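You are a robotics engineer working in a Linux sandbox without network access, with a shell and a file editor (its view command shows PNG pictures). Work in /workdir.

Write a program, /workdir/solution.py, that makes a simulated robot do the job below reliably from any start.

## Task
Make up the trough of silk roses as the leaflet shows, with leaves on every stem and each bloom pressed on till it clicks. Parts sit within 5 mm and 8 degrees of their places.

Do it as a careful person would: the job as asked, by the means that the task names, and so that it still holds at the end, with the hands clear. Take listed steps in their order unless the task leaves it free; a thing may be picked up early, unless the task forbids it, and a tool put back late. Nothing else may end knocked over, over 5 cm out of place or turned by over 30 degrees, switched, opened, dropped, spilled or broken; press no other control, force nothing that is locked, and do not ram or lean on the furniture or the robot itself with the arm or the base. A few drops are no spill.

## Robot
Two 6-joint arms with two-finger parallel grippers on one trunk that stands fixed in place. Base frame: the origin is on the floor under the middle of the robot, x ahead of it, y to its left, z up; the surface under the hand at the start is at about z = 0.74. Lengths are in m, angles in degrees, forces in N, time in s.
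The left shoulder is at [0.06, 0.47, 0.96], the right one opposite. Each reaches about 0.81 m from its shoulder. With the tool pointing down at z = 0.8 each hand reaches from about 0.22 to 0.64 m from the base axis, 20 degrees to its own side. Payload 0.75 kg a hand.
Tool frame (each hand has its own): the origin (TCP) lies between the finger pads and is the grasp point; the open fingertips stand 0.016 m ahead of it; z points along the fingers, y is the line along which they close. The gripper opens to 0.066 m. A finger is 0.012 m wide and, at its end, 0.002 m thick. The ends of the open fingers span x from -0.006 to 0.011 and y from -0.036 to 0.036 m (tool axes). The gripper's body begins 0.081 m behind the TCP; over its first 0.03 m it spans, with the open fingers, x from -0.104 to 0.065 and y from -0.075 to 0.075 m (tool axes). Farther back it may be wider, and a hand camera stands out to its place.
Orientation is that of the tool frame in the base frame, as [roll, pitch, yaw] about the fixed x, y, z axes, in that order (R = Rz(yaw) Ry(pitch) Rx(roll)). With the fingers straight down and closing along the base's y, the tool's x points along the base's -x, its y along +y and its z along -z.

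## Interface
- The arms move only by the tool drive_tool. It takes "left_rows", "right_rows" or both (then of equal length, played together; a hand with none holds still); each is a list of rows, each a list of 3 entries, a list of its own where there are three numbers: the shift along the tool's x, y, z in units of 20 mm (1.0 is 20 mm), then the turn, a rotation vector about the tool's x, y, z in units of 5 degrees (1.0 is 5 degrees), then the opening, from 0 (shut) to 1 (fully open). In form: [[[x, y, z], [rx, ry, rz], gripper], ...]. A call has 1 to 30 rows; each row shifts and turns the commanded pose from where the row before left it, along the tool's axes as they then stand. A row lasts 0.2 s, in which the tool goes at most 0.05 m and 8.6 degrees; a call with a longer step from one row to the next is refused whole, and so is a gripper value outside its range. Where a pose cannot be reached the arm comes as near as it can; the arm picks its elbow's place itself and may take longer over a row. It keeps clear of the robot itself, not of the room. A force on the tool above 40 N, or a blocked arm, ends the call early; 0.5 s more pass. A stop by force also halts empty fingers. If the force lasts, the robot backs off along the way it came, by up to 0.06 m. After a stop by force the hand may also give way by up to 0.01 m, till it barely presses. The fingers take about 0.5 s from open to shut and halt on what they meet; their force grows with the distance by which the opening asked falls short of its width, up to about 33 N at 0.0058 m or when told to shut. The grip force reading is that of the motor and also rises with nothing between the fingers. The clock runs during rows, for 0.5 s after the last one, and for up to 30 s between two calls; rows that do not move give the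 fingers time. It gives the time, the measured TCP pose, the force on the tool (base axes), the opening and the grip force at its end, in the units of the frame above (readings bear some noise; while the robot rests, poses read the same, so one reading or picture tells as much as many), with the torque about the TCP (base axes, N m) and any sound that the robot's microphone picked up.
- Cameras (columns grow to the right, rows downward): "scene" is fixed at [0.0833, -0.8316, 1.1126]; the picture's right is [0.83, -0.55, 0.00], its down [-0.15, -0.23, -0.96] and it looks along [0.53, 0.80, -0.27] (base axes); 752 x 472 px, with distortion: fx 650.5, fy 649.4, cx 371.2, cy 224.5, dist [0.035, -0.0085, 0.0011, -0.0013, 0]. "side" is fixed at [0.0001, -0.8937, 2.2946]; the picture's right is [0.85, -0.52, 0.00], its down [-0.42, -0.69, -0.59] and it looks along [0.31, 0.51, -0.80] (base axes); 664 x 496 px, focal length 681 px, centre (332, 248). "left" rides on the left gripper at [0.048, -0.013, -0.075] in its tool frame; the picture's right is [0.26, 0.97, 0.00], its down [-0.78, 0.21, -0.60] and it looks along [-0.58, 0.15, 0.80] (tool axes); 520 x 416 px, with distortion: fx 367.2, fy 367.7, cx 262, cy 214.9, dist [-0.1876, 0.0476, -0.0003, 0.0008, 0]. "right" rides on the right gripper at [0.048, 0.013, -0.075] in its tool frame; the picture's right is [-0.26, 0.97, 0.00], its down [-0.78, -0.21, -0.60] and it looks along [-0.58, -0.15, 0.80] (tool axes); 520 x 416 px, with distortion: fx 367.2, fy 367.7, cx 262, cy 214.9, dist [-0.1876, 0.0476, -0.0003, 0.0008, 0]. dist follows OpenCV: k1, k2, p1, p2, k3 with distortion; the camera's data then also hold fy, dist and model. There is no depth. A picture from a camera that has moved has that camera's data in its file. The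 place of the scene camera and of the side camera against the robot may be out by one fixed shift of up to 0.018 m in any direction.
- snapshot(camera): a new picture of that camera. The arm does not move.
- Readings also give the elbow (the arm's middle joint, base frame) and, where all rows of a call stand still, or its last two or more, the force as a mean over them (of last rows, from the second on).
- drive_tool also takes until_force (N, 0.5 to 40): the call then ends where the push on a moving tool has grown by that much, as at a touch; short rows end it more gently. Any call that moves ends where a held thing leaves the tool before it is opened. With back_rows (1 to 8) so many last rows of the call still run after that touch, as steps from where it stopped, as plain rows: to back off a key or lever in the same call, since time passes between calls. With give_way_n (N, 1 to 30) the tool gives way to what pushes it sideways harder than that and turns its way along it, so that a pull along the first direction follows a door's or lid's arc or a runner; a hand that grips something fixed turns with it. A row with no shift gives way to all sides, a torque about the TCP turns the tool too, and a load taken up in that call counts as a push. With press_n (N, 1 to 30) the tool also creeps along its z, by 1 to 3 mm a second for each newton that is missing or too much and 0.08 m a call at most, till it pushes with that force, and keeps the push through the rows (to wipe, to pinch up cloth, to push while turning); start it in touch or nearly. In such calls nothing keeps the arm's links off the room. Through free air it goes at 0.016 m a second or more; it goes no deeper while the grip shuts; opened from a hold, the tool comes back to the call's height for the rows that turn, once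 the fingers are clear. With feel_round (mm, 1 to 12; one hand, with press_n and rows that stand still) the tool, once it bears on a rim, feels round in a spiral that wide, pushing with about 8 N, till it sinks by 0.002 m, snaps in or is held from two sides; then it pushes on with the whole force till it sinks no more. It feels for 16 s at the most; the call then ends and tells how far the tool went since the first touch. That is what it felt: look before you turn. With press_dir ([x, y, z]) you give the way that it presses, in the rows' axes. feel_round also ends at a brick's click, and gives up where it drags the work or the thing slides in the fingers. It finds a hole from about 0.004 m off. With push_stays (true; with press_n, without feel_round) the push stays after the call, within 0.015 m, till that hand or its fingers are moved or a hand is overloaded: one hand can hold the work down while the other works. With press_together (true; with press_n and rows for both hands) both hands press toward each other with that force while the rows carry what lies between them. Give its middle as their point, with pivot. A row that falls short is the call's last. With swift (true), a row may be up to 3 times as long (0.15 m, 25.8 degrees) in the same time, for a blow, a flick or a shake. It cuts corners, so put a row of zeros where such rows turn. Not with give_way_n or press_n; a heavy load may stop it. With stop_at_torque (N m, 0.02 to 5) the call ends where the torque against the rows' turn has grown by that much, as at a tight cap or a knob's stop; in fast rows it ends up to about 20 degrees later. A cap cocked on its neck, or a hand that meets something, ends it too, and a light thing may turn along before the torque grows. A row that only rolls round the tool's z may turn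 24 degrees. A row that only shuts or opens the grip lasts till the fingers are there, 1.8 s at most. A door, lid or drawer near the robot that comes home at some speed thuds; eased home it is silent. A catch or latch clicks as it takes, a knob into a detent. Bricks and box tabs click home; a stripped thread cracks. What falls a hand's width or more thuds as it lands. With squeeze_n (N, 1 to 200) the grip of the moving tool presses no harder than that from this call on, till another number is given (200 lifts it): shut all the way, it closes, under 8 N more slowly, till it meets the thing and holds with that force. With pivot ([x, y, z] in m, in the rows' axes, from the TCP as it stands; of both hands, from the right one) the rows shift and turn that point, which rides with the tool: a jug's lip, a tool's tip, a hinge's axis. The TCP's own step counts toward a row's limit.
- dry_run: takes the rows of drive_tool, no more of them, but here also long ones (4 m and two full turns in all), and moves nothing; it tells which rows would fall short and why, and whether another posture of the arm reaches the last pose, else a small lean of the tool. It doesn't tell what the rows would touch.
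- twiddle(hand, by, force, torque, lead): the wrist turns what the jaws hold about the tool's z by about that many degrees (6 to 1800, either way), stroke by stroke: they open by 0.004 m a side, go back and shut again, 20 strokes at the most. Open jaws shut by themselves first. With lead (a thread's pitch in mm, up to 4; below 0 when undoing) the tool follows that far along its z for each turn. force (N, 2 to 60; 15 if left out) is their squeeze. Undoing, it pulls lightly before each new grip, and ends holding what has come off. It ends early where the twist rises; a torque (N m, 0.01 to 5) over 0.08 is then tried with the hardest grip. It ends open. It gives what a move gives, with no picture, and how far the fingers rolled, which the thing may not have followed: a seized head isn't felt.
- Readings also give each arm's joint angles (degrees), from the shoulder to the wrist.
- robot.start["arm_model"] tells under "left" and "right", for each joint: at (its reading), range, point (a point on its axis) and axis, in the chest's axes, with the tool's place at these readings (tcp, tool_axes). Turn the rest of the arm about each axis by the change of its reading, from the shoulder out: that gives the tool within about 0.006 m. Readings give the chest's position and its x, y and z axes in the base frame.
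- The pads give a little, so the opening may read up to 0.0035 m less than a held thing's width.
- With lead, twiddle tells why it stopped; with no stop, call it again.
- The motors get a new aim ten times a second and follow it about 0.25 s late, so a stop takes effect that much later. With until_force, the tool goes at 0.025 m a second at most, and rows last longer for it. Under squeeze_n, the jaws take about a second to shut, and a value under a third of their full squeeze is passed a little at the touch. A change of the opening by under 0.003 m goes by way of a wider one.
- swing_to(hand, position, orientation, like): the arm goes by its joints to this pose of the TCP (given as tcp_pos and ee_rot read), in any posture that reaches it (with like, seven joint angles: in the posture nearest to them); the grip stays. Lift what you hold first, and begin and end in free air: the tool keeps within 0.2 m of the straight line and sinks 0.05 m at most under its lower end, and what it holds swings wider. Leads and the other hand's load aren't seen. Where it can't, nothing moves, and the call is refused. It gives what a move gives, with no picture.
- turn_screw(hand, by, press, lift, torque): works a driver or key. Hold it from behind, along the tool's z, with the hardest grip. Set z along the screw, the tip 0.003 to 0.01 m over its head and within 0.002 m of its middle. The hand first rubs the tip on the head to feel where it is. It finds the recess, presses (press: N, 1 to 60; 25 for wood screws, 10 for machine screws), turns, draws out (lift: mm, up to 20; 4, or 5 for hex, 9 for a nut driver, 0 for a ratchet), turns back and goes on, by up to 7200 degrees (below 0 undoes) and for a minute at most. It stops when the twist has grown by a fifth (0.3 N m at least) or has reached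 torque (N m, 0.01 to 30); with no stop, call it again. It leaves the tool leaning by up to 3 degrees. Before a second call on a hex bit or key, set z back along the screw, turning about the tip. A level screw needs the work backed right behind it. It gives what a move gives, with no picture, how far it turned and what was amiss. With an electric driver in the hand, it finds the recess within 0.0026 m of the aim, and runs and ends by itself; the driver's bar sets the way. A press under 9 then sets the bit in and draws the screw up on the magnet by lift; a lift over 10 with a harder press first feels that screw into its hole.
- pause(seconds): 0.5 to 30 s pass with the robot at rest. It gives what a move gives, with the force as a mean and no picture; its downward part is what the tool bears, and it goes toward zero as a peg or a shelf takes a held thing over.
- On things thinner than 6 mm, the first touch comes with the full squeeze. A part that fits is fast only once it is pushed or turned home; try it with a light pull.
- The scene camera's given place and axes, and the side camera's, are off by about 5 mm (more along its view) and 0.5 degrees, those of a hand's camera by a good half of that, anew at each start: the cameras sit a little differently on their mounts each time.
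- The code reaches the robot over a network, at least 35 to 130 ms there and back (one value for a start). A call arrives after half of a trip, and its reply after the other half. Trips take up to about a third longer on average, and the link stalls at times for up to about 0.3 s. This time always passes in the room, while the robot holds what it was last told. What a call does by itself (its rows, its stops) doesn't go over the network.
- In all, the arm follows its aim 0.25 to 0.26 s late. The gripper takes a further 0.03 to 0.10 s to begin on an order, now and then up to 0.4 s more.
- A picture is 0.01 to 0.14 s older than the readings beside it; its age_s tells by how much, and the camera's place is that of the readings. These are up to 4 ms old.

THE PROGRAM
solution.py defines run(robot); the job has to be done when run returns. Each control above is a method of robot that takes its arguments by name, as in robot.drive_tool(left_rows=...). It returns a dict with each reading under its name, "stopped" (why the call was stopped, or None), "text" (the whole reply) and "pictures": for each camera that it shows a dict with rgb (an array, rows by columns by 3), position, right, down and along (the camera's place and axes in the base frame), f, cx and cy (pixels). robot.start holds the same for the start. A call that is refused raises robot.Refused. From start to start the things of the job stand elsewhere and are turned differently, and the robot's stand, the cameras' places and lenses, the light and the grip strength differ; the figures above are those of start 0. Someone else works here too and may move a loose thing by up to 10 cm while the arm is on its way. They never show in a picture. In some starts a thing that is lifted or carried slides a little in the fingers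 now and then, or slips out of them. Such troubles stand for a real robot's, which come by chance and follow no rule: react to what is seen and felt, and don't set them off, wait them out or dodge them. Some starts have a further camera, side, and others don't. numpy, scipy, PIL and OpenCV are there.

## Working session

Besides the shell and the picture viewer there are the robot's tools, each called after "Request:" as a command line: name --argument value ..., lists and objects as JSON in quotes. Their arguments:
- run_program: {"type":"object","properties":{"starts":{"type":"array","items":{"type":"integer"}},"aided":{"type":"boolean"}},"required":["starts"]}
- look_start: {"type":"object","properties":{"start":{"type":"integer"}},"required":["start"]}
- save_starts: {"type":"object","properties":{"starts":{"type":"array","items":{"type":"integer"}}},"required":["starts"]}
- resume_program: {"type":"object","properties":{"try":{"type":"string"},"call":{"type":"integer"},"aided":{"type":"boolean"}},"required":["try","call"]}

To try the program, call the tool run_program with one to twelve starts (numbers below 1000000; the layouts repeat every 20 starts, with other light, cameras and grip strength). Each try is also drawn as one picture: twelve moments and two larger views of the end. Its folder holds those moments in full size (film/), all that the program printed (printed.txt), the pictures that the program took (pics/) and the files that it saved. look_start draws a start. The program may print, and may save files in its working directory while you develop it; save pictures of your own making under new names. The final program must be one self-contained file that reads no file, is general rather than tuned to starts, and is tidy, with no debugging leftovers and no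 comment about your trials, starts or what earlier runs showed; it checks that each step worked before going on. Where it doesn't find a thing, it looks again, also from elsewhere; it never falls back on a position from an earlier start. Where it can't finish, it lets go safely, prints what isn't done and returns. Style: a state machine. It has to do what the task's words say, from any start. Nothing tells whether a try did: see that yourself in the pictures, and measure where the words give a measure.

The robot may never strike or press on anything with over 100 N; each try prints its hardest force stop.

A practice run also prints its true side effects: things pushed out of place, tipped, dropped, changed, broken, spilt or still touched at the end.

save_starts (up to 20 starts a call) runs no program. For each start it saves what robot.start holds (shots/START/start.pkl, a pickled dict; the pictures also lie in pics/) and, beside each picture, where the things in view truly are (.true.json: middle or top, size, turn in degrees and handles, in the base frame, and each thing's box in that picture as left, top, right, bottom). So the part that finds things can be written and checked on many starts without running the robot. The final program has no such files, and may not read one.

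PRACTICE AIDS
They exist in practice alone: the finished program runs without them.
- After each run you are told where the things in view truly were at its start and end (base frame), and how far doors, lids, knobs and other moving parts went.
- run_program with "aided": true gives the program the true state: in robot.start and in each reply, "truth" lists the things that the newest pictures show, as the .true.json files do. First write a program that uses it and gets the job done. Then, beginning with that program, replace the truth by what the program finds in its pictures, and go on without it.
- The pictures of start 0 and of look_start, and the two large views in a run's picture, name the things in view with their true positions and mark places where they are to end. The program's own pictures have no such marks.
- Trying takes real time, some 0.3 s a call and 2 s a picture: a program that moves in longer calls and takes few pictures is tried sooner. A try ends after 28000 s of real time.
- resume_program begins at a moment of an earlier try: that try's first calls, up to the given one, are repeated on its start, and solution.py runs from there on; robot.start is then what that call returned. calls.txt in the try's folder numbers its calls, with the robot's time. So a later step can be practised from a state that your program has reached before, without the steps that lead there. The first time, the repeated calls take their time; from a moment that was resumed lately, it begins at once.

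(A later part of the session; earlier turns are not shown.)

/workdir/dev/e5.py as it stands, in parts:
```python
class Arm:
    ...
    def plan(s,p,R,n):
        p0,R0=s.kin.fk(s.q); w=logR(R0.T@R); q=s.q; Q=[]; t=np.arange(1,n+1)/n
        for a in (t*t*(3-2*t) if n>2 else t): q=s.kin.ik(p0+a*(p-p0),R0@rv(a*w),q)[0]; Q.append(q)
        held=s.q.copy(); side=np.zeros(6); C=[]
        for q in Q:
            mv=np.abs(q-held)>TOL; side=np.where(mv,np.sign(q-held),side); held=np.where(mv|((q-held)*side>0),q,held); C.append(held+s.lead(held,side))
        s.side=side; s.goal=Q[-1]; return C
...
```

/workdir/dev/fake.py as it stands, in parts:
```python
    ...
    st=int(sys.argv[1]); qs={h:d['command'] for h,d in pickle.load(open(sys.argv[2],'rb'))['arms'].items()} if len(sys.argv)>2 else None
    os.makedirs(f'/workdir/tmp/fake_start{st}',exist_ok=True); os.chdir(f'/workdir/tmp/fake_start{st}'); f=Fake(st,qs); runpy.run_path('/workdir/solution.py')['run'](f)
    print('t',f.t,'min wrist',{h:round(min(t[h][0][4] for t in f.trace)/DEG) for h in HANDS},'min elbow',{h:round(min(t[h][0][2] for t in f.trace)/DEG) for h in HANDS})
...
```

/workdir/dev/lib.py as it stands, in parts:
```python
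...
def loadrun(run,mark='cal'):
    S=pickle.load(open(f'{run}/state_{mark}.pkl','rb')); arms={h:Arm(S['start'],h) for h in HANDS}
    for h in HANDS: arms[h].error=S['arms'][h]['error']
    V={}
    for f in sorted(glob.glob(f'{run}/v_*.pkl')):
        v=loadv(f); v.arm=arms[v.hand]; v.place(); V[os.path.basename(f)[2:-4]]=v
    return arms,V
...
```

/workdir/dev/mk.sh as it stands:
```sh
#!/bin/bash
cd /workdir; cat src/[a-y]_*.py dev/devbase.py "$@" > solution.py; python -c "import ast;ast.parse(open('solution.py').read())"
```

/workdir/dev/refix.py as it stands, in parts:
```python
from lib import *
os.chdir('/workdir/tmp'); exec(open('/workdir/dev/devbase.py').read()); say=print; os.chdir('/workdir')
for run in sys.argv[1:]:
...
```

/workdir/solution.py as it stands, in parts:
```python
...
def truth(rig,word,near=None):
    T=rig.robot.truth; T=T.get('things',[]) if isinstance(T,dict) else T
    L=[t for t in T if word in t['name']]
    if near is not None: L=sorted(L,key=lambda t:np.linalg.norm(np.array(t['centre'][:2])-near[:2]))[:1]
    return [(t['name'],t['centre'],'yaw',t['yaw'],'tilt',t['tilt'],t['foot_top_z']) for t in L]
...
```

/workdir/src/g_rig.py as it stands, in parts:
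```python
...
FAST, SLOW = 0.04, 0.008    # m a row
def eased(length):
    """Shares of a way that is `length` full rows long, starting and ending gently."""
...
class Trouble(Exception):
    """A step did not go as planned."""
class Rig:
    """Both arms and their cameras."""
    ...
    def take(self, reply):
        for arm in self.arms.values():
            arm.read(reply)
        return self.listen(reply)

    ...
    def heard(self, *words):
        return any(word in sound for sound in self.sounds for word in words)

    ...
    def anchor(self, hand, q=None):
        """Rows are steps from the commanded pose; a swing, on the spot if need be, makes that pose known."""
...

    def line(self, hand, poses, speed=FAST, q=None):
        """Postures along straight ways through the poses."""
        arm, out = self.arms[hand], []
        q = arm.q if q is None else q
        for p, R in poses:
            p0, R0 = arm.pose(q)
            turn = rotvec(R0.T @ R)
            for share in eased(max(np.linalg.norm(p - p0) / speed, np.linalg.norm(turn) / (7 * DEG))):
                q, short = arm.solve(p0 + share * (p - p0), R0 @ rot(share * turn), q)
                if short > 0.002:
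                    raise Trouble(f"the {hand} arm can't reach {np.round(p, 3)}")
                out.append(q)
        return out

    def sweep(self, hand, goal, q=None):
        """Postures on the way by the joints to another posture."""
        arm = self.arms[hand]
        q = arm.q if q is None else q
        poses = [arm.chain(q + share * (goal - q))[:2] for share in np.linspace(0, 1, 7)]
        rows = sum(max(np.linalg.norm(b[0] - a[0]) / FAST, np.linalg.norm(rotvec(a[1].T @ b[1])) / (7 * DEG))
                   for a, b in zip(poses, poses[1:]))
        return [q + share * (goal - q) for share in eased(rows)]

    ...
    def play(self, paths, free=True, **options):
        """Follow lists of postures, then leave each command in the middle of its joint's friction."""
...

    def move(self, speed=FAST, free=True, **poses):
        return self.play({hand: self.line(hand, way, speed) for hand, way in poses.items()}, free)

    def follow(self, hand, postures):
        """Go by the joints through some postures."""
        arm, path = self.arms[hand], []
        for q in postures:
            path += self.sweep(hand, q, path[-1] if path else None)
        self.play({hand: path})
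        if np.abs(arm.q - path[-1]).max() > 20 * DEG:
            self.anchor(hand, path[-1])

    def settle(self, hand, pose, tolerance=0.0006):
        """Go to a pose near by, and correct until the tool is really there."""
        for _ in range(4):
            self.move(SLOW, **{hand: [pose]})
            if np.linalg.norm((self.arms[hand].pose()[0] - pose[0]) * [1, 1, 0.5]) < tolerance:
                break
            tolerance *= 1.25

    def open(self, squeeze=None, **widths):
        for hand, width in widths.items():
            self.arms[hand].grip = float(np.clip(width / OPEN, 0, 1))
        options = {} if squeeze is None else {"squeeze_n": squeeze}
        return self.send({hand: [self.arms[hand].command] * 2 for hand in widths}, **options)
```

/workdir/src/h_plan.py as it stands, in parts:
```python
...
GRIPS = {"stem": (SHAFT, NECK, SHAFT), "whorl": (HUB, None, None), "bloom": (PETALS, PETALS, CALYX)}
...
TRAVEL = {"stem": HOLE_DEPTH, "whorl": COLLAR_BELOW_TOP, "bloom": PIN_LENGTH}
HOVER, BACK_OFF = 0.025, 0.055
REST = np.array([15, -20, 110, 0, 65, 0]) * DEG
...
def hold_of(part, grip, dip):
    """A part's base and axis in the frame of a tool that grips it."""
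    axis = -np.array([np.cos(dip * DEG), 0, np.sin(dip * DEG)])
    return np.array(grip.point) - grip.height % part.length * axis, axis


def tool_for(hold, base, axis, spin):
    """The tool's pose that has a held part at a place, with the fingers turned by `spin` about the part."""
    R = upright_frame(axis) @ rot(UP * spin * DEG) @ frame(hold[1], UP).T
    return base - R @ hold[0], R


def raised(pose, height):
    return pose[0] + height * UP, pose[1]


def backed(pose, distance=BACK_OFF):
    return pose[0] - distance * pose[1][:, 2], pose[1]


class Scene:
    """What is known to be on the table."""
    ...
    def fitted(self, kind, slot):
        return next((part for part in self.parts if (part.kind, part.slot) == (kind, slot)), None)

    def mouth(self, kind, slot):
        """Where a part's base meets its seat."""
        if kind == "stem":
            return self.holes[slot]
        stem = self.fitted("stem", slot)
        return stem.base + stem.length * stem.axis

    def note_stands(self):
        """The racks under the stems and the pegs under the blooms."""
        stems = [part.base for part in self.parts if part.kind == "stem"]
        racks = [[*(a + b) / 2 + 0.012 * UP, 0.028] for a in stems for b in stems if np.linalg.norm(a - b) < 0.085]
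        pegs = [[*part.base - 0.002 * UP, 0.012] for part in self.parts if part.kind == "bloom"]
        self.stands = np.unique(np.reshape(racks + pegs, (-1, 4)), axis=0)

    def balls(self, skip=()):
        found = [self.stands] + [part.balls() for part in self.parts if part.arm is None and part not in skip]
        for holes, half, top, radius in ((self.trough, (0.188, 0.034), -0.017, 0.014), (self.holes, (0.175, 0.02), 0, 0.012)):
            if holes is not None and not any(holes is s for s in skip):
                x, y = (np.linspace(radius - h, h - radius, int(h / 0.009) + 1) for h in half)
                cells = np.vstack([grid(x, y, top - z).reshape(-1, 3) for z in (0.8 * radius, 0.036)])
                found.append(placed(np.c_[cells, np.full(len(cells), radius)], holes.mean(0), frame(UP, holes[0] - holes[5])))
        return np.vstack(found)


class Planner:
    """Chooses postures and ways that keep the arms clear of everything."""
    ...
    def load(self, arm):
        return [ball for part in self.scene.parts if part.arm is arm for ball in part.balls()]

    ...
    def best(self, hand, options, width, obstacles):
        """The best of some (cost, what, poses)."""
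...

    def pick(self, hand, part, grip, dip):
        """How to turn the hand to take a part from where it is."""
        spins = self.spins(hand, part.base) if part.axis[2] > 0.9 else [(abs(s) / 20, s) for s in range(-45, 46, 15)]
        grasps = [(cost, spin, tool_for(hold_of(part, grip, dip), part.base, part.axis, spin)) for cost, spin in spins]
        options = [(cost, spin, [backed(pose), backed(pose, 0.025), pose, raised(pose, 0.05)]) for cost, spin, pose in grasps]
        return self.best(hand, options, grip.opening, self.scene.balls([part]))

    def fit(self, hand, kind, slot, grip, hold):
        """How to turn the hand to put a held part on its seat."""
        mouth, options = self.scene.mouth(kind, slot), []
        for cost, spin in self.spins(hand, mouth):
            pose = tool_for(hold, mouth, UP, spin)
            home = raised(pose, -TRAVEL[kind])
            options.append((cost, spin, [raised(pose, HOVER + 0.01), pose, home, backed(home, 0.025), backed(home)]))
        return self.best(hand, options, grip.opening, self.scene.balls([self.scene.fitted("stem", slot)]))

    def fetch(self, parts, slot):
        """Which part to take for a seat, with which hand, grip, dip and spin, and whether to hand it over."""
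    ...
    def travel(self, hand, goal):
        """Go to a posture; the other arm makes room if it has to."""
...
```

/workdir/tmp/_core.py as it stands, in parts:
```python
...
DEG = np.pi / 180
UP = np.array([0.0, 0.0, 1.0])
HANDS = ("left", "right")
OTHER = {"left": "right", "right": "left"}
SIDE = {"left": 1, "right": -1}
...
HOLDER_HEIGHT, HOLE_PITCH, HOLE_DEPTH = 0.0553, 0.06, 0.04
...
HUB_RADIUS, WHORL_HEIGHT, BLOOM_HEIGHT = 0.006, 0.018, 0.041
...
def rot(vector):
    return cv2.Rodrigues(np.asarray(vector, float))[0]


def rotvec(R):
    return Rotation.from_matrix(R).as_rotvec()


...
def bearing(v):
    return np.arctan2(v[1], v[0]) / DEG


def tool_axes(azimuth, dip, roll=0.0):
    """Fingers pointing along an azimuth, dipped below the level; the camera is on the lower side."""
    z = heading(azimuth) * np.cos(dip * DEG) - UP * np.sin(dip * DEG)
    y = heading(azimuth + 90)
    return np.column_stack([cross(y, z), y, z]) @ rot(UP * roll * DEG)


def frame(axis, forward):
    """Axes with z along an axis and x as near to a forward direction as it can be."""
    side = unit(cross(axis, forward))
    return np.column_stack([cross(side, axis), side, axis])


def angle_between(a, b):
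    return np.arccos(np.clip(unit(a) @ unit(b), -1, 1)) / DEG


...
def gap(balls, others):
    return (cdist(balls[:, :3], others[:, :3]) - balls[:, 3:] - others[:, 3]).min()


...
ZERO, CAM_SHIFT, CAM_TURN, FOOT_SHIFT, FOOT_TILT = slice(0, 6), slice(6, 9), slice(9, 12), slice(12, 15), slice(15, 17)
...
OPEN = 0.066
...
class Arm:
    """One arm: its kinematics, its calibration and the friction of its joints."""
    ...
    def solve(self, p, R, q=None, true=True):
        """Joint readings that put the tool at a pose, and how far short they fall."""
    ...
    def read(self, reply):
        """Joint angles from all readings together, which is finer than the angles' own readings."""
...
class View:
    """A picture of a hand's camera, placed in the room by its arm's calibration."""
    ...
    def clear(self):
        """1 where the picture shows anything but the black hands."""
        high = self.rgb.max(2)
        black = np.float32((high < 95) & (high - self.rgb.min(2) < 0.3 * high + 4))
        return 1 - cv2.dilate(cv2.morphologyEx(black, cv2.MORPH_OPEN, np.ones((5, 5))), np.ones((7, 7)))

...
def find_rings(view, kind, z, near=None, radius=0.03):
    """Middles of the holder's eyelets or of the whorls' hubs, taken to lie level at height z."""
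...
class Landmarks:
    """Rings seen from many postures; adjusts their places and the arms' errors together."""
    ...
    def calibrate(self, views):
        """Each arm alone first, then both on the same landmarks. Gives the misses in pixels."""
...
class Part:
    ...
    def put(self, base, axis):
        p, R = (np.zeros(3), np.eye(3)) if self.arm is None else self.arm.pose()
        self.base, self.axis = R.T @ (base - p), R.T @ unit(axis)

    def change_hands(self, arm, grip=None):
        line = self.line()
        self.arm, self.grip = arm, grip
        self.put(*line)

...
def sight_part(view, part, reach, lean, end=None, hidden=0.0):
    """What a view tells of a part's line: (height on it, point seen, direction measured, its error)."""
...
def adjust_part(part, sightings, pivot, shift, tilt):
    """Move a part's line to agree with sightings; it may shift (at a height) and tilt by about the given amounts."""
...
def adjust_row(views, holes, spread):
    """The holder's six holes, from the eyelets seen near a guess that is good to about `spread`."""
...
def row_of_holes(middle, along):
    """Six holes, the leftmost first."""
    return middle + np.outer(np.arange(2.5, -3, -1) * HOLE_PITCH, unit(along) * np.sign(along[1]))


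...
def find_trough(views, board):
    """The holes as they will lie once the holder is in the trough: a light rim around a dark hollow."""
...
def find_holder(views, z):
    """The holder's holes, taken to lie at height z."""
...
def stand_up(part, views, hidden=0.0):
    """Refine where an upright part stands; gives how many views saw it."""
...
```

```bash
cd /workdir && python - <<'E'
import re
s=open('src/g_rig.py').read()
a=s.index('    def line(self, hand, poses'); b=s.index('    def sweep(')
s=s[:a]+s[b:]
a=s.index('    def move(self, speed=FAST'); b=s.index('    def follow(')
s=s[:a]+'''    def move(self, speed=FAST, free=True, **ways):
        """Go straight from pose to pose; two hands keep in step."""
        paths = {hand: [self.arms[hand].q] for hand in ways}
        for goals in zip(*ways.values()):
            starts = [self.arms[hand].pose(paths[hand][-1]) for hand in ways]
            legs = [(p - p0, rotvec(R0.T @ R)) for (p0, R0), (p, R) in zip(starts, goals)]
            for share in eased((np.linalg.norm(legs, axis=2) / [speed, 7 * DEG]).max()):
                for hand, (p0, R0), (shift, turn) in zip(ways, starts, legs):
                    q, short = self.arms[hand].solve(p0 + share * shift, R0 @ rot(share * turn), paths[hand][-1])
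                    if short > 0.002:
                        raise Trouble(f"the {hand} arm can't reach {np.round(p0 + shift, 3)}")
                    paths[hand].append(q)
        return self.play({hand: path[1:] for hand, path in paths.items()}, free)

'''+s[b:]
a=s.index('    def settle('); b=s.index('    def open(')
s=s[:a]+'''    def settle(self, tolerance=0.0006, **poses):
        """Go to poses near by, and correct until the tools are really there."""
        for _ in range(4):
            self.move(SLOW, **{hand: [pose] for hand, pose in poses.items()})
            misses = [(self.arms[hand].pose()[0] - p) * [1, 1, 0.5] for hand, (p, _) in poses.items()]
            if np.linalg.norm(misses, axis=1).max() < tolerance:
                break
            tolerance *= 1.25

'''+s[b:]
open('src/g_rig.py','w').write(s)

s=open('src/h_plan.py').read()
s=s.replace('''def raised(pose, height):''','''def row_frame(holes):
    return holes.mean(0), frame(UP, holes[0] - holes[5])


def on_row(hold, holes):
    """The pose of a tool that is given in the frame of a row of holes."""
    middle, R = row_frame(holes)
    return middle + R @ hold[0], R @ hold[1]


def raised(pose, height):''')
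s=s.replace("holes.mean(0), frame(UP, holes[0] - holes[5])))\n        return np.vstack(found)","*row_frame(holes)))\n        return np.vstack(found)")
s=s.replace('''    def pick(self, hand, part, grip, dip):''','''    def holder_grip(self, hand):
        """Where a hand takes its end of the holder, in the holder's frame."""
        scene, options = self.scene, []
        for offset in (0.15, 0.135, 0.12, 0.1):
            for dip in (60, 66, 72, 80):
                hold = np.array([SIDE[hand] * offset, 0, 0.002]), tool_axes(90 + 90 * SIDE[hand], dip)
                start, end = on_row(hold, scene.holes), on_row(hold, scene.trough)
                options.append((8 * (0.15 - offset) + (dip - 60) / 30, hold, [raised(start, 0.07), start, raised(end, 0.055), end]))
        return self.best(hand, options, HOLDER_OPENING, scene.balls([scene.holes, scene.trough]))

    def pick(self, hand, part, grip, dip):''')
s=s.replace("HOVER, BACK_OFF = 0.025, 0.055","HOVER, BACK_OFF, HOLDER_OPENING = 0.035, 0.055, 0.056").replace("HOVER + 0.01","HOVER")
open('src/h_plan.py','w').write(s)
E
cat > src/j_job.py <<'E'
# ---------------------------------------------------------------- the job

TABLE = 0.74
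# Joint angles (degrees) from which a hand's camera surveys the table from above, and from the side.
HIGH_LOOKS = [[49, -5, 115, 13, 37, 8], [6, -42, 145, 39, 60, 16], [46, 21, 74, -17, 74, 135], [-2, 26, 70, 20, 107, -2],
              [70, 18, 80, -14, 102, 26], [42, 28, 62, 4, 94, -26], [32, 33, 56, -9, 109, -58], [15, 43, 36, -3, 106, -120],
              [26, 36, 49, 12, 86, -99], [25, 36, 44, 25, 84, -118], [-3, -15, 125, 32, 48, -135], [22, -28, 133, -25, 55, -35]]
LOW_LOOKS = [[32, 5, 119, 10, 28, -15], [42, 2, 124, -46, 46, 86], [19, -10, 138, 0, 22, 0], [2, -3, 131, 45, 34, -70]]
# The leaflet's steps after the holder: each kind from the ends of the row to its middle.
SORTS = {"stem": ("short", "medium", "long"), "whorl": ("leaf",) * 3, "bloom": ("cream", "red", "pink")}
STEPS = [(kind, sorts[min(slot, 5 - slot)], slot) for kind, sorts in SORTS.items() for slot in (0, 5, 1, 4, 2, 3)]
# Depths at which a part on its way home is checked, and the elevation from which the other hand watches.
STAGES = {"stem": (0.009, 0.025, 0.04), "whorl": (0.008, 0.02, 0.041), "bloom": (0.007, 0.012, 0.015, 0.018, 0.021)}
WATCH = {"stem": 26, "whorl": 10, "bloom": 10}
# Offsets (ahead, aside) with which one try after the other aims.
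NUDGES = 0.0015 * np.array([[0, 0], [0, 0], [1, 0], [-1, 0], [0, 1], [0, -1], [2, 0], [-2, 0]])


class Job:
    """The state machine: each state is a method that gives the name of the next."""

    def __init__(self, robot):
        self.rig = Rig(robot)
        self.scene = Scene(TABLE + 0.01)
        self.planner = Planner(self.rig, self.scene)
        self.steps = list(STEPS)
        self.part = self.plan = self.holds = self.spin = None
        self.seated, self.tries, self.troubles = False, 0, 0

    def work(self, state="survey"):
        while state:
            state = self.step(state)

    def step(self, state):
        try:
            return getattr(self, state)()
        except (Trouble, self.rig.robot.Refused) as trouble:
            print(f"{state}: {trouble}")
            self.troubles += 1
            return "recover" if self.troubles < 3 else None

    def both_views(self):
        return [self.rig.look(hand) for hand in HANDS]

    # ---- finding things

    def survey(self):
        rig, scene, views = self.rig, self.scene, []
        for hand in HANDS:
            rig.anchor(hand)
        for postures in zip(HIGH_LOOKS + LOW_LOOKS, HIGH_LOOKS[6:] + HIGH_LOOKS[:6] + LOW_LOOKS):
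            rig.play({hand: rig.sweep(hand, np.array(q) * DEG) for hand, q in zip(HANDS, postures)})
            views += self.both_views()
        landmarks = Landmarks(rig.arms, scene.board)
        misses = landmarks.calibrate(views)
        if len(misses) < 40 or np.median(misses) > 0.6:
            raise Trouble("the cameras' sightings don't agree")
        for view in views:
            view.place()
        scene.board = landmarks.board
        scene.trough = find_trough(views, scene.board)
        scene.holes = find_holder(views, scene.board + HOLDER_HEIGHT)
        scene.parts = [part for find in (find_stems, find_whorls, find_blooms) for part in find(views, scene.board)]
        scene.note_stands()
        if scene.trough is None or scene.holes is None:
            raise Trouble("the trough or the holder isn't found")
        return "grip_holder"

    # ---- the holder

    def holder_poses(self, holes, height=0.0):
        return {hand: raised(on_row(hold, holes), height) for hand, hold in self.holds.items()}

    def carry(self, holes, height, speed, free=True):
        self.rig.move(speed, free, **{hand: [pose] for hand, pose in self.holder_poses(holes, height).items()})

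    def held_holes(self):
        """Where the holes of the carried holder are by the hands' poses."""
        ends = [self.rig.arms[hand].pose()[0] - self.holds[hand][0][2] * UP for hand in HANDS]
        offsets = [self.holds[hand][0][0] for hand in HANDS]
        return row_of_holes(ends[0] + (ends[1] - ends[0]) * offsets[0] / (offsets[0] - offsets[1]), ends[0] - ends[1])

    def grip_holder(self):
        rig, scene = self.rig, self.scene
        self.holds = {}
        for hand in HANDS:
            choice = self.planner.holder_grip(hand)
            rig.arms[hand].grip = HOLDER_OPENING / OPEN
            self.planner.travel(hand, choice.posture)
            self.holds[hand] = choice.what
        scene.holes, count = adjust_row(self.both_views(), scene.holes, [0.005, 0.005, 0.0003])
        if count < 4:
            raise Trouble("the holder isn't where it was")
        self.carry(scene.holes, 0.025, 0.015)
        rig.settle(0.001, **self.holder_poses(scene.holes))
        rig.open(squeeze=30, left=0, right=0)
        if not all(0.034 < arm.width < 0.045 for arm in rig.arms.values()):
            raise Trouble("the hands missed the holder")
        self.carry(scene.holes, 0.078, 0.012, free=False)
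        return "seat_holder"

    def seat_holder(self):
        rig, scene = self.rig, self.scene
        self.carry(scene.trough, 0.056, 0.02)
        expected = self.held_holes()
        seen, count = adjust_row(self.both_views(), expected, [0.0005, 0.002, 0.002])
        goal = scene.trough + expected - seen + np.r_[NUDGES[self.tries % len(NUDGES)], 0]
        rig.settle(**self.holder_poses(goal, 0.043))
        for height in (0.028, 0.001):
            self.carry(goal, height, 0.005, free=False)
            if (self.held_holes() - goal)[:, 2].max() > height + 0.005:
                self.tries += 1
                self.carry(goal, 0.056, SLOW, free=False)
                raise Trouble("the holder catches on the trough")
        rig.open(left=HOLDER_OPENING, right=HOLDER_OPENING)
        self.carry(goal, 0.07, 0.015, free=False)
        self.holds = None
        scene.holes, count = adjust_row(self.both_views(), scene.trough, [0.002, 0.002, 0.002])
        if count < 4 or np.abs(scene.holes - scene.trough).max() > 0.004:
            raise Trouble("the holder isn't seated")
        self.seated, self.tries = True, 0
        return "choose"

    # ---- stems, whorls and blooms

    def choose(self):
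        if not self.steps:
            return "finish"
        kind, sort, slot = self.steps[0]
        parts = [part for part in self.scene.parts if (part.kind, part.sort, part.slot) == (kind, sort, None)]
        if not parts:
            raise Trouble(f"no {sort} {kind} is found")
        self.plan = self.planner.fetch(parts, slot)
        if self.plan.posture is None:
            raise Trouble(f"no {sort} {kind} can be reached")
        return "pick"

    def spot(self, part, view):
        """Make sure that a part is still in its place, and find that place finely."""
        if part.kind == "whorl":
            hubs = find_rings(view, "hub", part.base[2] + WHORL_HEIGHT, part.base, 0.01)
            if hubs:
                part.base = hubs[0] - WHORL_HEIGHT * UP
            return bool(hubs)
        return stand_up(part, [view], 0.045 if part.kind == "stem" else 0) > 0

    def grasp(self, hand, grip, dip, spin):
        """Bring the fingers to the part from a little way back, and shut them on it."""
        part, arm = self.part, self.rig.arms[hand]
        pose = tool_for(hold_of(part, grip, dip), *part.line(), spin)
        self.rig.move(0.012, **{hand: [backed(pose, 0.025)]})
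        self.rig.settle(0.0008, **{hand: pose})
        self.rig.open(squeeze=grip.squeeze, **{hand: 0})
        if not grip.widths[0] < arm.width < grip.widths[1]:
            raise Trouble(f"the {hand} hand missed the {part}")
        part.change_hands(arm, grip)
        part.base[1] = part.axis[1] = 0

    def check_hold(self):
        part = self.part
        if not part.grip.widths[0] < part.arm.width < part.grip.widths[1]:
            raise Trouble(f"the {part} has slipped")

    def pick(self):
        part, hand, grip, dip, spin, passing = self.plan.what
        arm = self.rig.arms[hand]
        arm.grip = grip.opening / OPEN
        self.planner.travel(hand, self.plan.posture)
        if not self.spot(part, self.rig.look(hand)):
            raise Trouble(f"the {part} isn't where it was")
        self.part = part
        self.grasp(hand, grip, dip, spin)
        self.rig.move(0.012, False, **{hand: [raised(arm.pose(), 0.05)]})
        self.check_hold()
        return "hand_over" if passing else "approach"

    def gauge(self, views):
        """Measure how the part lies in the fingers."""
        part = self.part
        seen = [sight for view in views for sight in sight_part(view, part, 0.006, 0.08, "base")]
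        if seen and part.kind != "whorl":
            tilt = 0.04 if part.kind == "stem" else 0.01
            adjust_part(part, seen, part.grip.height % part.length, [0.002, 0.0004, 0.002], [tilt, 0.005, tilt])

    def hand_over(self):
        rig, planner, part = self.rig, self.planner, self.part
        giver, taker, grip, given = part.arm.hand, OTHER[part.arm.hand], GRIPS[part.kind][2], part.grip
        meeting = planner.meeting(part, self.steps[0][2])
        planner.travel(giver, meeting.posture)
        dip, spin, posture = meeting.what
        planner.travel(taker, planner.outlook(taker, part.line()[0] + grip.height / 2 * UP, 5, across=-spin).posture)
        self.gauge(self.both_views())
        rig.arms[taker].grip = grip.opening / OPEN
        planner.travel(taker, posture)
        self.gauge([rig.look(taker)])
        self.grasp(taker, grip, dip, spin)
        rig.open(**{giver: given.opening})
        rig.move(0.015, False, **{giver: [backed(rig.arms[giver].pose(), 0.07)]})
        self.check_hold()
        return "approach"

    def seat_pose(self, depth, nudge=(0, 0)):
        """The tool's pose that has the held part so deep in its seat."""
        kind, _, slot = self.steps[0]
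        axis = UP if kind == "stem" else self.scene.fitted("stem", slot).axis
        place = self.scene.mouth(kind, slot) - depth * axis + rot(UP * self.spin * DEG)[:, :2] @ nudge
        return tool_for((self.part.base, self.part.axis), place, axis, self.spin)

    def approach(self):
        part, planner, (kind, _, slot) = self.part, self.planner, self.steps[0]
        arm, watcher = part.arm, OTHER[part.arm.hand]
        choice = planner.fit(arm.hand, kind, slot, part.grip, (part.base, part.axis))
        planner.travel(arm.hand, choice.posture)
        self.spin = choice.what
        home = self.seat_pose(TRAVEL[kind])
        room = [arm.balls(arm.solve(*pose)[0], part.grip.opening) for pose in (home, backed(home))]
        outlook = planner.outlook(watcher, self.scene.mouth(kind, slot) + 0.012 * UP, WATCH[kind], self.spin,
                                  [self.scene.fitted("stem", slot)], np.vstack(room))
        self.rig.arms[watcher].grip = 1.0
        planner.travel(watcher, outlook.posture)
        return "align"

    def sight_stem(self, stem, views, end="top"):
        """Measure how a stem stands in its hole; gives the sightings."""
        seen = [sight for view in views for sight in sight_part(view, stem, 0.005, 0.03, end, HOLE_DEPTH + 0.003)]
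        if seen:
            adjust_part(stem, seen, HOLE_DEPTH / 2, [0.0005, 0.0005, 0.001], [0.015] * 3)
        return seen

    def align(self):
        scene, (kind, _, slot) = self.scene, self.steps[0]
        self.check_hold()
        views = self.both_views()
        if kind == "stem":
            scene.holes, seen = adjust_row(views, scene.holes, [0.0007, 0.0007, 0.0003])
        else:
            seen = self.sight_stem(scene.fitted("stem", slot), views)
        if not seen:
            raise Trouble(f"the seat of the {self.part} isn't seen")
        self.gauge(views)
        self.rig.settle(**{self.part.arm.hand: self.seat_pose(-0.004, NUDGES[self.tries % len(NUDGES)])})
        return "press"

    def press(self):
        rig, part, (kind, _, slot) = self.rig, self.part, self.steps[0]
        hand, nudge = part.arm.hand, NUDGES[self.tries % len(NUDGES)]
        rig.sounds.clear()
        for depth in STAGES[kind]:
            rig.move(0.0035, False, **{hand: [self.seat_pose(depth, nudge)]})
            reached = (self.scene.mouth(kind, slot) - part.line()[0])[2]
            if kind == "bloom" and rig.heard("snap", "click"):
                return "release"
            if reached < min(depth, TRAVEL[kind]) - 0.005:
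                break
        else:
            if kind != "bloom":
                return "release"
        rig.move(SLOW, False, **{hand: [self.seat_pose(-HOVER)]})
        self.tries += 1
        if self.tries >= len(NUDGES):
            raise Trouble(f"the {part} won't go home")
        return "align"

    def release(self):
        rig, scene, part, (kind, _, slot) = self.rig, self.scene, self.part, self.steps[0]
        arm, grip = part.arm, part.grip
        base = part.line()[0]
        upright = np.r_[scene.holes[slot][:2], base[2]]
        rig.settle(0.0008, **{arm.hand: tool_for((part.base, part.axis), upright, UP, self.spin)})
        rig.open(**{arm.hand: grip.opening})
        part.change_hands(None)
        part.slot = slot
        stem = scene.fitted("stem", slot)
        stem.put(scene.holes[slot] - HOLE_DEPTH * UP, UP)
        rig.move(0.012, False, **{arm.hand: [backed(arm.pose())]})
        self.part = None
        return "verify"

    def verify(self):
        scene, (kind, _, slot) = self.scene, self.steps[0]
        stem, part, views = scene.fitted("stem", slot), scene.fitted(kind, slot), self.both_views()
        if not self.sight_stem(stem, views, None if kind == "bloom" else "top"):
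            raise Trouble(f"the {stem} isn't seen in its hole")
        if part is not stem:
            part.put(stem.base + (stem.length - TRAVEL[kind]) * stem.axis, stem.axis)
        self.steps.pop(0)
        self.tries = self.troubles = 0
        return "choose"

    def recover(self):
        return None

    def finish(self):
        for hand in HANDS:
            self.rig.arms[hand].grip = 1.0
            self.planner.travel(hand, REST)
        return None


def run(robot):
    Job(robot).work()
E
mv dev/devbase.py dev/devbase_old.py
cat > dev/devbase.py <<'E'


# ================= development wrapper (not part of the final program)
import pickle, time, os, traceback, io
np.set_printoptions(precision=4, suppress=True, linewidth=200)
_LOG=open('log.txt','w')
def say(*a): _print(*a,file=_LOG,flush=True)
_print=print
def print(*a): say('PRINT',*a)
def mm(v): return (np.asarray(v)*1e3).round(1)
def which():
    return int(os.getcwd().split('start')[-1].split('_')[0])
class Spy:
    """Wraps the robot: counts calls, keeps the last truth."""
    def __init__(s,robot):
        s.r=robot; s.start=robot.start; s.n=0; s.truth={}; s.t=0; s.Refused=robot.Refused; s.t0=time.time()
    def __getattr__(s,name):
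        def f(**kw):
            try: r=getattr(s.r,name)(**kw)
            finally: s.n+=1
            if name!='snapshot':
                s.t=r.get('t',s.t)
                ex=[l for l in r['text'].split('\n') if l and not any(l.startswith(k) for k in('t:','left_','right_','chest','left joints allow','right joints allow'))]
                if r['stopped'] or (ex and name!='dry_run'): say('   call',s.n,name,'t',r.get('t'),'|',r['stopped'],'|',ex)
            s.truth=r.get('truth') or s.truth
            return r
        return f
_KEEP=('Job','Rig','Arm','Part','Scene','Planner','Grip','Choice','View')
class _P(pickle.Pickler):
    def persistent_id(s,o):
        if isinstance(o,Spy): return 'robot'
        if isinstance(o,type) and o.__name__ in _KEEP: return o.__name__
    def reducer_override(s,o):
        if type(o).__name__ in _KEEP:
            if isinstance(o,tuple): return (type(o),tuple(o))
            return (object.__new__,(type(o),),o.__dict__)
        return NotImplemented
class _U(pickle.Unpickler):
    def persistent_load(s,k): return s.robot if k=='robot' else globals()[k]
def load_job(f,robot=None):
    u=_U(open(f,'rb')); u.robot=robot; return u.load()
def things(job):
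    T=job.rig.robot.truth; return T.get('things',[]) if isinstance(T,dict) else T
def truth_of(job,part):
    b,a=part.line(); c=b+a*part.length/2
    L=[t for t in things(job) if part.kind in t['name'].split()[-1]]
    if not L: return ''
    t=min(L,key=lambda t:np.linalg.norm(t['centre']-c)); d=t['centre']-c
    return f"true-est {mm(d)} tilt {t['tilt']}/{angle_between(a,UP):.1f}" if np.linalg.norm(d)<.04 else 'no truth'
_look=Rig.look; _state=['']
def look(rig,hand):
    v=_look(rig,hand); v.call=rig.robot.n
    pickle.dump(dict(hand=hand,png=cv2.imencode('.jpg',v.rgb[:,:,::-1].astype(np.uint8),[1,98,cv2.IMWRITE_JPEG_SAMPLING_FACTOR,cv2.IMWRITE_JPEG_SAMPLING_FACTOR_444])[1] if JPEG else None,rgb=None if JPEG else v.rgb.astype(np.uint8),K=v.K,dist=v.dist,q=v.q,p=v.p,R=v.R,width=v.width,qs={h:a.q for h,a in rig.arms.items()},widths={h:a.width for h,a in rig.arms.items()},truth=rig.robot.truth,call=rig.robot.n),open(f'v_{rig.robot.n:04d}_{_state[0]}_{hand}.pkl','wb')); return v
Rig.look=look; JPEG=False
def align_frame(job):
    """aided runs: turn and shift the calibrated frame on to the true one so that truth can be compared"""
    S=job.scene; T=things(job); h=[t for t in T if 'trough' in t['name']]
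    if not h or S.trough is None: return
    mid,R=row_frame(S.trough); yaw=((h[0]['yaw']-bearing(R[:,0])+90)%180-90)*DEG; G=rot(UP*yaw); t=np.array(h[0]['centre'])-G@mid; t[2]=h[0]['foot_top_z'][0]-S.board
    say('frame',round(yaw/DEG,2),mm(t))
    for arm in job.rig.arms.values():
        p=G@arm.pose()[0]+t; arm.error[0]+=yaw*arm.axes[0][2]; arm.error[FOOT_SHIFT]+=p-arm.pose()[0]
    S.board+=t[2]; S.trough=S.trough@G.T+t; S.stands[:,:3]=S.stands[:,:3]@G.T+t
    if S.holes is not None: S.holes=S.holes@G.T+t
    for p in S.parts: p.base=G@p.base+t
_step=Job.step; STOP=lambda job,state: False
def step(job,state):
    R=job.rig.robot; _state[0]=state
    with open(f's_{R.n:04d}_{state}.pkl','wb') as f: _P(f).dump(job)
    if STOP(job,state): return None
    c0=time.process_time(); n0=R.n; st=job.steps[0] if job.steps and job.seated else ''
    nxt=_step(job,state); info=''
    if state=='survey':
        align_frame(job); S=job.scene; info=f'board {S.board:.4f} '+' '.join(f'{p.sort}({p.base[0]*1e3:.0f},{p.base[1]*1e3:.0f})' for p in S.parts)
    elif state=='choose' and nxt=='pick': w=job.plan.what; info=f'{st} cost {job.plan.cost:.1f} from {w[0].base[:2].round(3)} {w[1]} dip {w[3]} spin {w[4]:.0f} pass {w[5]} q {(job.plan.posture/DEG).round()}'
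    elif state=='seat_holder': info=f'{mm((job.scene.holes-job.scene.trough)[[0,5]].ravel())}'
    elif state=='approach' and nxt=='align': info=f'spin {job.spin:.0f} '+' '.join(str((a.q/DEG).round()) for a in job.rig.arms.values())
    elif state=='verify':
        p=job.scene.fitted('stem',st[2]); info=f'top off {mm(p.base+p.length*p.axis-job.scene.holes[st[2]]-(p.length-HOLE_DEPTH)*UP)} {truth_of(job,p)} | {truth_of(job,job.scene.fitted(st[0],st[2])) if st[0]!="stem" else ""}'
    elif job.part is not None and job.part.arm is not None:
        p=job.part; g=p.grip; dip=np.arctan2(-p.axis[2],-p.axis[0])/DEG
        info=f'w {p.arm.width} hold {mm(p.base+g.height%p.length*p.axis-g.point)} dip {dip:.1f} '+(truth_of(job,p) if state=='align' else '')
        if state=='press': info+=f' depth {mm((job.scene.mouth(st[0],st[2])-p.line()[0]))}'
    say(f'{n0} {state}->{nxt} t={R.t:.0f} cpu {time.process_time()-c0:.1f} {info}')
    return nxt
Job.step=step
RESUME=None
def run(robot):
    try:
        spy=Spy(robot)
        if RESUME:
            f=RESUME() if callable(RESUME) else RESUME; job=load_job(f,spy); n,state=os.path.basename(f)[2:-4].split('_',1); spy.n=int(n); job.rig.take(robot.start); job.work(state)
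        else: job=Job(spy); job.work()
        _print('left',len(job.steps),'t',spy.t); say('END left',len(job.steps),'t',spy.t,'wall',round(time.time()-spy.t0))
    except Exception: say(traceback.format_exc()); _print('EXC',traceback.format_exc()[-100:])
E
cat > dev/x1.py <<'E'
STOP=lambda job,state: state=='choose'
E
cat > dev/t6.py <<'E'
from lib import *
arms,V=loadrun('/workdir/runs/014_start2')
L=np.array(HIGH_LOOKS+LOW_LOOKS)*DEG; R=np.array(HIGH_LOOKS[6:]+HIGH_LOOKS[:6]+LOW_LOOKS)*DEG
for k in range(15):
    g=[];z=[];x=[]
    for s in np.linspace(0,1,12):
        a=arms['left'].balls(L[k]+s*(L[k+1]-L[k]),.066); b=arms['right'].balls(R[k]+s*(R[k+1]-R[k]),.066); g.append(gap(a,b)); z.append(min((a[:,2]-a[:,3]).min(),(b[:,2]-b[:,3]).min())); lo=a[a[:,2]-a[:,3]<.96]; x.append((lo[:,0]+lo[:,3]).max() if len(lo) else 0)
    print(k,round(min(g),3),round(min(z),3),round(max(x),3),arms['left'].pose(L[k+1])[0])
E
cd dev && python t6.py; cd .. && dev/mk.sh dev/x1.py
```

```text
0 0.271 0.969 0 [0.253  0.3397 1.0047]
1 0.216 0.969 0 [0.4482 0.1516 1.0028]
2 0.216 0.967 0 [0.4706 0.4187 1.0023]
3 0.357 0.968 0 [0.2332 0.1333 1.0023]
4 0.321 0.958 0 [0.4071 0.1402 0.999 ]
5 0.279 0.969 0 [0.4586 0.2569 0.9962]
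6 0.279 0.969 0 [0.5707 0.3447 0.997 ]
7 0.219 0.969 0 [0.5409 0.1912 1.0023]
8 0.219 0.968 0 [0.5442 0.1542 1.0488]
9 0.355 0.967 0 [0.4103 0.4103 1.0002]
10 0.317 0.957 0.354 [0.3385 0.4324 0.9989]
11 0.349 0.892 0.449 [0.4166 0.2326 0.9106]
12 0.376 0.88 0.449 [0.4002 0.3075 0.916 ]
13 0.419 0.882 0.419 [0.3847 0.3617 0.9073]
14 0.594 0.884 0.452 [0.4218 0.3808 0.9154]
```

Request:
run_program --starts '[0,1,10]' --aided true

```text
start 0: the program ran to its end; ended at 64 s after 50 calls; force stops 0; side effects: none; picture: runs/015_start0/film.png
truly, at the start (base frame, m): stoneware trough middle [0.58, 0.01, 0.778], turned -90.0 degrees; green stem holder middle [0.46, 0.01, 0.776], turned -90.0 degrees; short stem middle [0.55, 0.343, 0.822], turned -90.0 degrees; leaf whorl middle [0.47, 0.405, 0.758], turned -90.0 degrees; medium stem middle [0.552, 0.416, 0.838], turned -90.0 degrees; leaf whorl middle [0.47, 0.33, 0.758], turned -73.0 degrees; long stem middle [0.618, 0.415, 0.853], turned -90.0 degrees; leaf whorl middle [0.47, 0.255, 0.758], turned -56.0 degrees; long stem middle [0.621, 0.271, 0.852], turned -90.0 degrees; leaf whorl middle [0.44, -0.235, 0.758], turned -39.0 degrees; medium stem middle [0.622, 0.344, 0.838], turned -90.0 degrees; leaf whorl middle [0.44, -0.31, 0.758], turned -22.0 degrees; short stem middle [0.55, 0.271, 0.822], turned -90.0 degrees; leaf whorl middle [0.44, -0.385, 0.758], turned -5.0 degrees; cream rose bloom middle [0.621, -0.235, 0.782], turned -90.0 degrees; red rose bloom middle [0.536, -0.388, 0.782], turned -40.0 degrees
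truly, at the end (base frame, m): stoneware trough middle [0.58, 0.01, 0.778], turned -90.0 degrees; green stem holder middle [0.46, 0.01, 0.776], turned -90.0 degrees; short stem middle [0.55, 0.343, 0.822], turned -90.0 degrees; leaf whorl middle [0.47, 0.405, 0.758], turned -90.0 degrees; medium stem middle [0.552, 0.416, 0.838], turned -90.0 degrees; leaf whorl middle [0.47, 0.33, 0.758], turned -73.0 degrees; long stem middle [0.618, 0.415, 0.853], turned -90.0 degrees; leaf whorl middle [0.47, 0.255, 0.758], turned -56.0 degrees; long stem middle [0.621, 0.271, 0.852], turned -90.0 degrees; leaf whorl middle [0.44, -0.235, 0.758], turned -39.0 degrees; medium stem middle [0.622, 0.344, 0.838], turned -90.0 degrees; leaf whorl middle [0.44, -0.31, 0.758], turned -22.0 degrees; short stem middle [0.55, 0.271, 0.822], turned -90.0 degrees; leaf whorl middle [0.44, -0.385, 0.758], turned -5.0 degrees; cream rose bloom middle [0.621, -0.235, 0.782], turned -90.0 degrees; red rose bloom middle [0.536, -0.388, 0.782], turned -40.0 degrees
EXC eError: The truth value of an array with more than one element is ambiguous. Use a.any() or a.all()

start 1: the program ran to its end; ended at 61 s after 50 calls; force stops 0; side effects: none; picture: runs/015_start1/film.png
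truly, at the start (base frame, m): stoneware trough middle [0.58, 0.01, 0.778], turned -90.0 degrees; green stem holder middle [0.46, 0.01, 0.776], turned -90.0 degrees; short stem middle [0.55, 0.343, 0.822], turned -90.0 degrees; leaf whorl middle [0.47, 0.405, 0.758], turned -90.0 degrees; medium stem middle [0.552, 0.416, 0.838], turned -90.0 degrees; leaf whorl middle [0.47, 0.33, 0.758], turned -73.0 degrees; long stem middle [0.618, 0.415, 0.853], turned -90.0 degrees; leaf whorl middle [0.47, 0.255, 0.758], turned -56.0 degrees; long stem middle [0.621, 0.271, 0.852], turned -90.0 degrees; leaf whorl middle [0.44, -0.235, 0.758], turned -39.0 degrees; medium stem middle [0.622, 0.344, 0.838], turned -90.0 degrees; leaf whorl middle [0.44, -0.31, 0.758], turned -22.0 degrees; short stem middle [0.55, 0.271, 0.822], turned -90.0 degrees; leaf whorl middle [0.44, -0.385, 0.758], turned -5.0 degrees; cream rose bloom middle [0.621, -0.235, 0.782], turned -90.0 degrees; red rose bloom middle [0.536, -0.388, 0.782], turned -40.0 degrees
truly, at the end (base frame, m): stoneware trough middle [0.58, 0.01, 0.778], turned -90.0 degrees; green stem holder middle [0.46, 0.01, 0.776], turned -90.0 degrees; short stem middle [0.55, 0.343, 0.822], turned -90.0 degrees; leaf whorl middle [0.47, 0.405, 0.758], turned -90.0 degrees; medium stem middle [0.552, 0.416, 0.838], turned -90.0 degrees; leaf whorl middle [0.47, 0.33, 0.758], turned -73.0 degrees; long stem middle [0.618, 0.415, 0.853], turned -90.0 degrees; leaf whorl middle [0.47, 0.255, 0.758], turned -56.0 degrees; long stem middle [0.621, 0.271, 0.852], turned -90.0 degrees; leaf whorl middle [0.44, -0.235, 0.758], turned -39.0 degrees; medium stem middle [0.622, 0.344, 0.838], turned -90.0 degrees; leaf whorl middle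 [0.44, -0.31, 0.758], turned -22.0 degrees; short stem middle [0.55, 0.271, 0.822], turned -90.0 degrees; leaf whorl middle [0.44, -0.385, 0.758], turned -5.0 degrees; cream rose bloom middle [0.621, -0.235, 0.782], turned -90.0 degrees; red rose bloom middle [0.536, -0.388, 0.782], turned -40.0 degrees
EXC eError: The truth value of an array with more than one element is ambiguous. Use a.any() or a.all()

start 10: the program ran to its end; ended at 61 s after 50 calls; force stops 0; side effects: none; picture: runs/015_start10/film.png
truly, at the start (base frame, m): stoneware trough middle [0.58, 0.01, 0.778], turned -90.0 degrees; green stem holder middle [0.46, 0.01, 0.776], turned -90.0 degrees; short stem middle [0.55, 0.343, 0.822], turned -90.0 degrees; leaf whorl middle [0.47, 0.405, 0.758], turned -90.0 degrees; medium stem middle [0.552, 0.416, 0.838], turned -90.0 degrees; leaf whorl middle [0.47, 0.33, 0.758], turned -73.0 degrees; long stem middle [0.618, 0.415, 0.853], turned -90.0 degrees; leaf whorl middle [0.47, 0.255, 0.758], turned -56.0 degrees; long stem middle [0.621, 0.271, 0.852], turned -90.0 degrees; leaf whorl middle [0.44, -0.235, 0.758], turned -39.0 degrees; medium stem middle [0.622, 0.344, 0.838], turned -90.0 degrees; leaf whorl middle [0.44, -0.31, 0.758], turned -22.0 degrees; short stem middle [0.55, 0.271, 0.822], turned -90.0 degrees; leaf whorl middle [0.44, -0.385, 0.758], turned -5.0 degrees; cream rose bloom middle [0.621, -0.235, 0.782], turned -90.0 degrees; red rose bloom middle [0.536, -0.388, 0.782], turned -40.0 degrees
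truly, at the end (base frame, m): stoneware trough middle [0.58, 0.01, 0.778], turned -90.0 degrees; green stem holder middle [0.46, 0.01, 0.776], turned -90.0 degrees; short stem middle [0.55, 0.343, 0.822], turned -90.0 degrees; leaf whorl middle [0.47, 0.405, 0.758], turned -90.0 degrees; medium stem middle [0.552, 0.416, 0.838], turned -90.0 degrees; leaf whorl middle [0.47, 0.33, 0.758], turned -73.0 degrees; long stem middle [0.618, 0.415, 0.853], turned -90.0 degrees; leaf whorl middle [0.47, 0.255, 0.758], turned -56.0 degrees; long stem middle [0.621, 0.271, 0.852], turned -90.0 degrees; leaf whorl middle [0.44, -0.235, 0.758], turned -39.0 degrees; medium stem middle [0.622, 0.344, 0.838], turned -90.0 degrees; leaf whorl middle [0.44, -0.31, 0.758], turned -22.0 degrees; short stem middle [0.55, 0.271, 0.822], turned -90.0 degrees; leaf whorl middle [0.44, -0.385, 0.758], turned -5.0 degrees; cream rose bloom middle [0.621, -0.235, 0.782], turned -90.0 degrees; red rose bloom middle [0.536, -0.388, 0.782], turned -40.0 degrees
EXC eError: The truth value of an array with more than one element is ambiguous. Use a.any() or a.all()
```

```bash
cd /workdir && head -3 runs/015_start0/log.txt runs/015_start1/log.txt runs/015_start10/log.txt | cut -c1-420; tail -5 runs/015_start0/log.txt; cat > dev/lib.py <<'E'
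import glob,pickle,time,sys,os
os.makedirs('/workdir/tmp/off',exist_ok=True); _cwd=os.getcwd(); os.chdir('/workdir/tmp/off')
_src=''.join(open(f).read() for f in sorted(glob.glob('/workdir/src/[a-y]_*.py')))+open('/workdir/dev/devbase.py').read()
open('/workdir/tmp/_core.py','w').write(_src); sys.path.insert(0,'/workdir/tmp')
import _core
from _core import *
print=_core._print; os.chdir(_cwd)
np.set_printoptions(precision=4,suppress=True,linewidth=200)
def start(st): return pickle.load(open(f'/workdir/shots/{st}/start.pkl','rb'))
def loadv(f,job=None):
    d=pickle.load(open(f,'rb')); v=View.__new__(View)
    v.rgb=(d['rgb'] if d.get('rgb') is not None else cv2.imdecode(d['png'],1)[:,:,::-1]).astype(np.float32); v.K,v.dist,v.q,v.p,v.R,v.width=d['K'],d['dist'],d['q'],d['p'],d['R'],d['width']; v.d=d; v.hand=d['hand']; v.name=os.path.basename(f)[2:-4]
    if job: v.arm=job.rig.arms[v.hand]; v.place()
    return v
def rundir(r): return r if r[0]=='/' else '/workdir/runs/'+r.replace('.','_start')
def state_at(run,n):
    """the last saved state at or before call n"""
    fs=[f for f in sorted(glob.glob(rundir(run)+'/s_*.pkl'),key=lambda f:(os.path.basename(f)[:6],os.path.getmtime(f))) if int(os.path.basename(f)[2:6])<=n]
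    return load_job(fs[-1])
def views(run,lo,hi,job=None):
    return [loadv(f,job) for f in sorted(glob.glob(rundir(run)+'/v_*.pkl')) if lo<=int(os.path.basename(f)[2:6])<=hi]
def loadrun(run,mark='cal'):
    S=pickle.load(open(f'{run}/state_{mark}.pkl','rb')); arms={h:Arm(S['start'],h) for h in HANDS}
    for h in HANDS: arms[h].error=S['arms'][h]['error']
    V={}
    for f in sorted(glob.glob(f'{run}/v_*.pkl')):
        v=loadv(f); v.arm=arms[v.hand]; v.place(); V[os.path.basename(f)[2:-4]]=v
    return arms,V
def bgr(v,gamma=1): return (255*(v.rgb[:,:,::-1]/255)**gamma).astype(np.uint8).copy()
def sheet(ims,cols,out='/workdir/tmp/a.png',scale=1):
    ims=[cv2.resize(i,None,fx=scale,fy=scale,interpolation=cv2.INTER_CUBIC if scale>1 else cv2.INTER_AREA) if scale!=1 else i for i in ims]
    H=max(i.shape[0] for i in ims);W=max(i.shape[1] for i in ims); M=np.zeros((H*((len(ims)+cols-1)//cols),W*cols,3),np.uint8)
    for k,i in enumerate(ims): M[k//cols*H:k//cols*H+i.shape[0],k%cols*W:k%cols*W+i.shape[1]]=i if i.ndim==3 else i[...,None]
    cv2.imwrite(out,M)
def label(im,t): cv2.putText(im,t,(3,13),0,.45,(0,255,255),1); return im
E
cat > dev/sv.py <<'E'
"""sheet of views: sv.py run lo hi [cols] [scale]"""
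from lib import *
V=views(sys.argv[1],int(sys.argv[2]),int(sys.argv[3])); sheet([label(bgr(v),v.name) for v in V],int(sys.argv[4]) if len(sys.argv)>4 else 2,scale=float(sys.argv[5]) if len(sys.argv)>5 else 1); print(len(V))
E
cd dev; python sv.py 015.0 39 50 4 0.7
```

```text
==> runs/015_start0/log.txt <==
frame -0.1 [ 0.4 -2.   1.9]
0 survey->grip_holder t=64 cpu 25.3 board 0.7490 medium(554,417) medium(623,345) short(551,343) short(551,271) long(621,415) long(621,272) leaf(441,-310) leaf(470,330) leaf(441,-235) leaf(441,-385) leaf(470,405) leaf(470,255) cream(468,297) red(620,-312) cream(536,-312) pink(620,-389) red(537,-389) cream(621,-235) pink(535,-235)
Traceback (most recent call last):

==> runs/015_start1/log.txt <==
frame -0.24 [ 4.6 -0.9 -0.5]
0 survey->grip_holder t=61 cpu 29.0 board 0.7490 short(551,343) medium(623,344) medium(553,417) long(622,271) long(621,415) short(551,271) leaf(470,330) leaf(440,-310) leaf(440,-235) leaf(440,-385) leaf(470,405) leaf(470,255) cream(535,-312) red(619,-313) cream(619,-236) pink(619,-389) red(535,-389) pink(535,-235)
Traceback (most recent call last):

==> runs/015_start10/log.txt <==
frame -0.01 [-4.2 -0.9 -3.4]
0 survey->grip_holder t=61 cpu 27.0 board 0.7490 medium(621,344) short(549,343) medium(552,417) long(618,415) short(549,271) long(620,271) leaf(440,-310) leaf(439,-235) leaf(439,-386) leaf(470,330) leaf(469,406) leaf(470,255) red(619,-313) cream(536,-313) cream(621,-235) red(534,-388) pink(620,-390) pink(536,-234)
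Traceback (most recent call last):
  File "solution.py", line 1072, in balls
    found = [self.stands] + [part.balls() for part in self.parts if part.arm is None and part not in skip]
                                                                                         ^^^^^^^^^^^^^^^^
ValueError: The truth value of an array with more than one element is ambiguous. Use a.any() or a.all()

8
```

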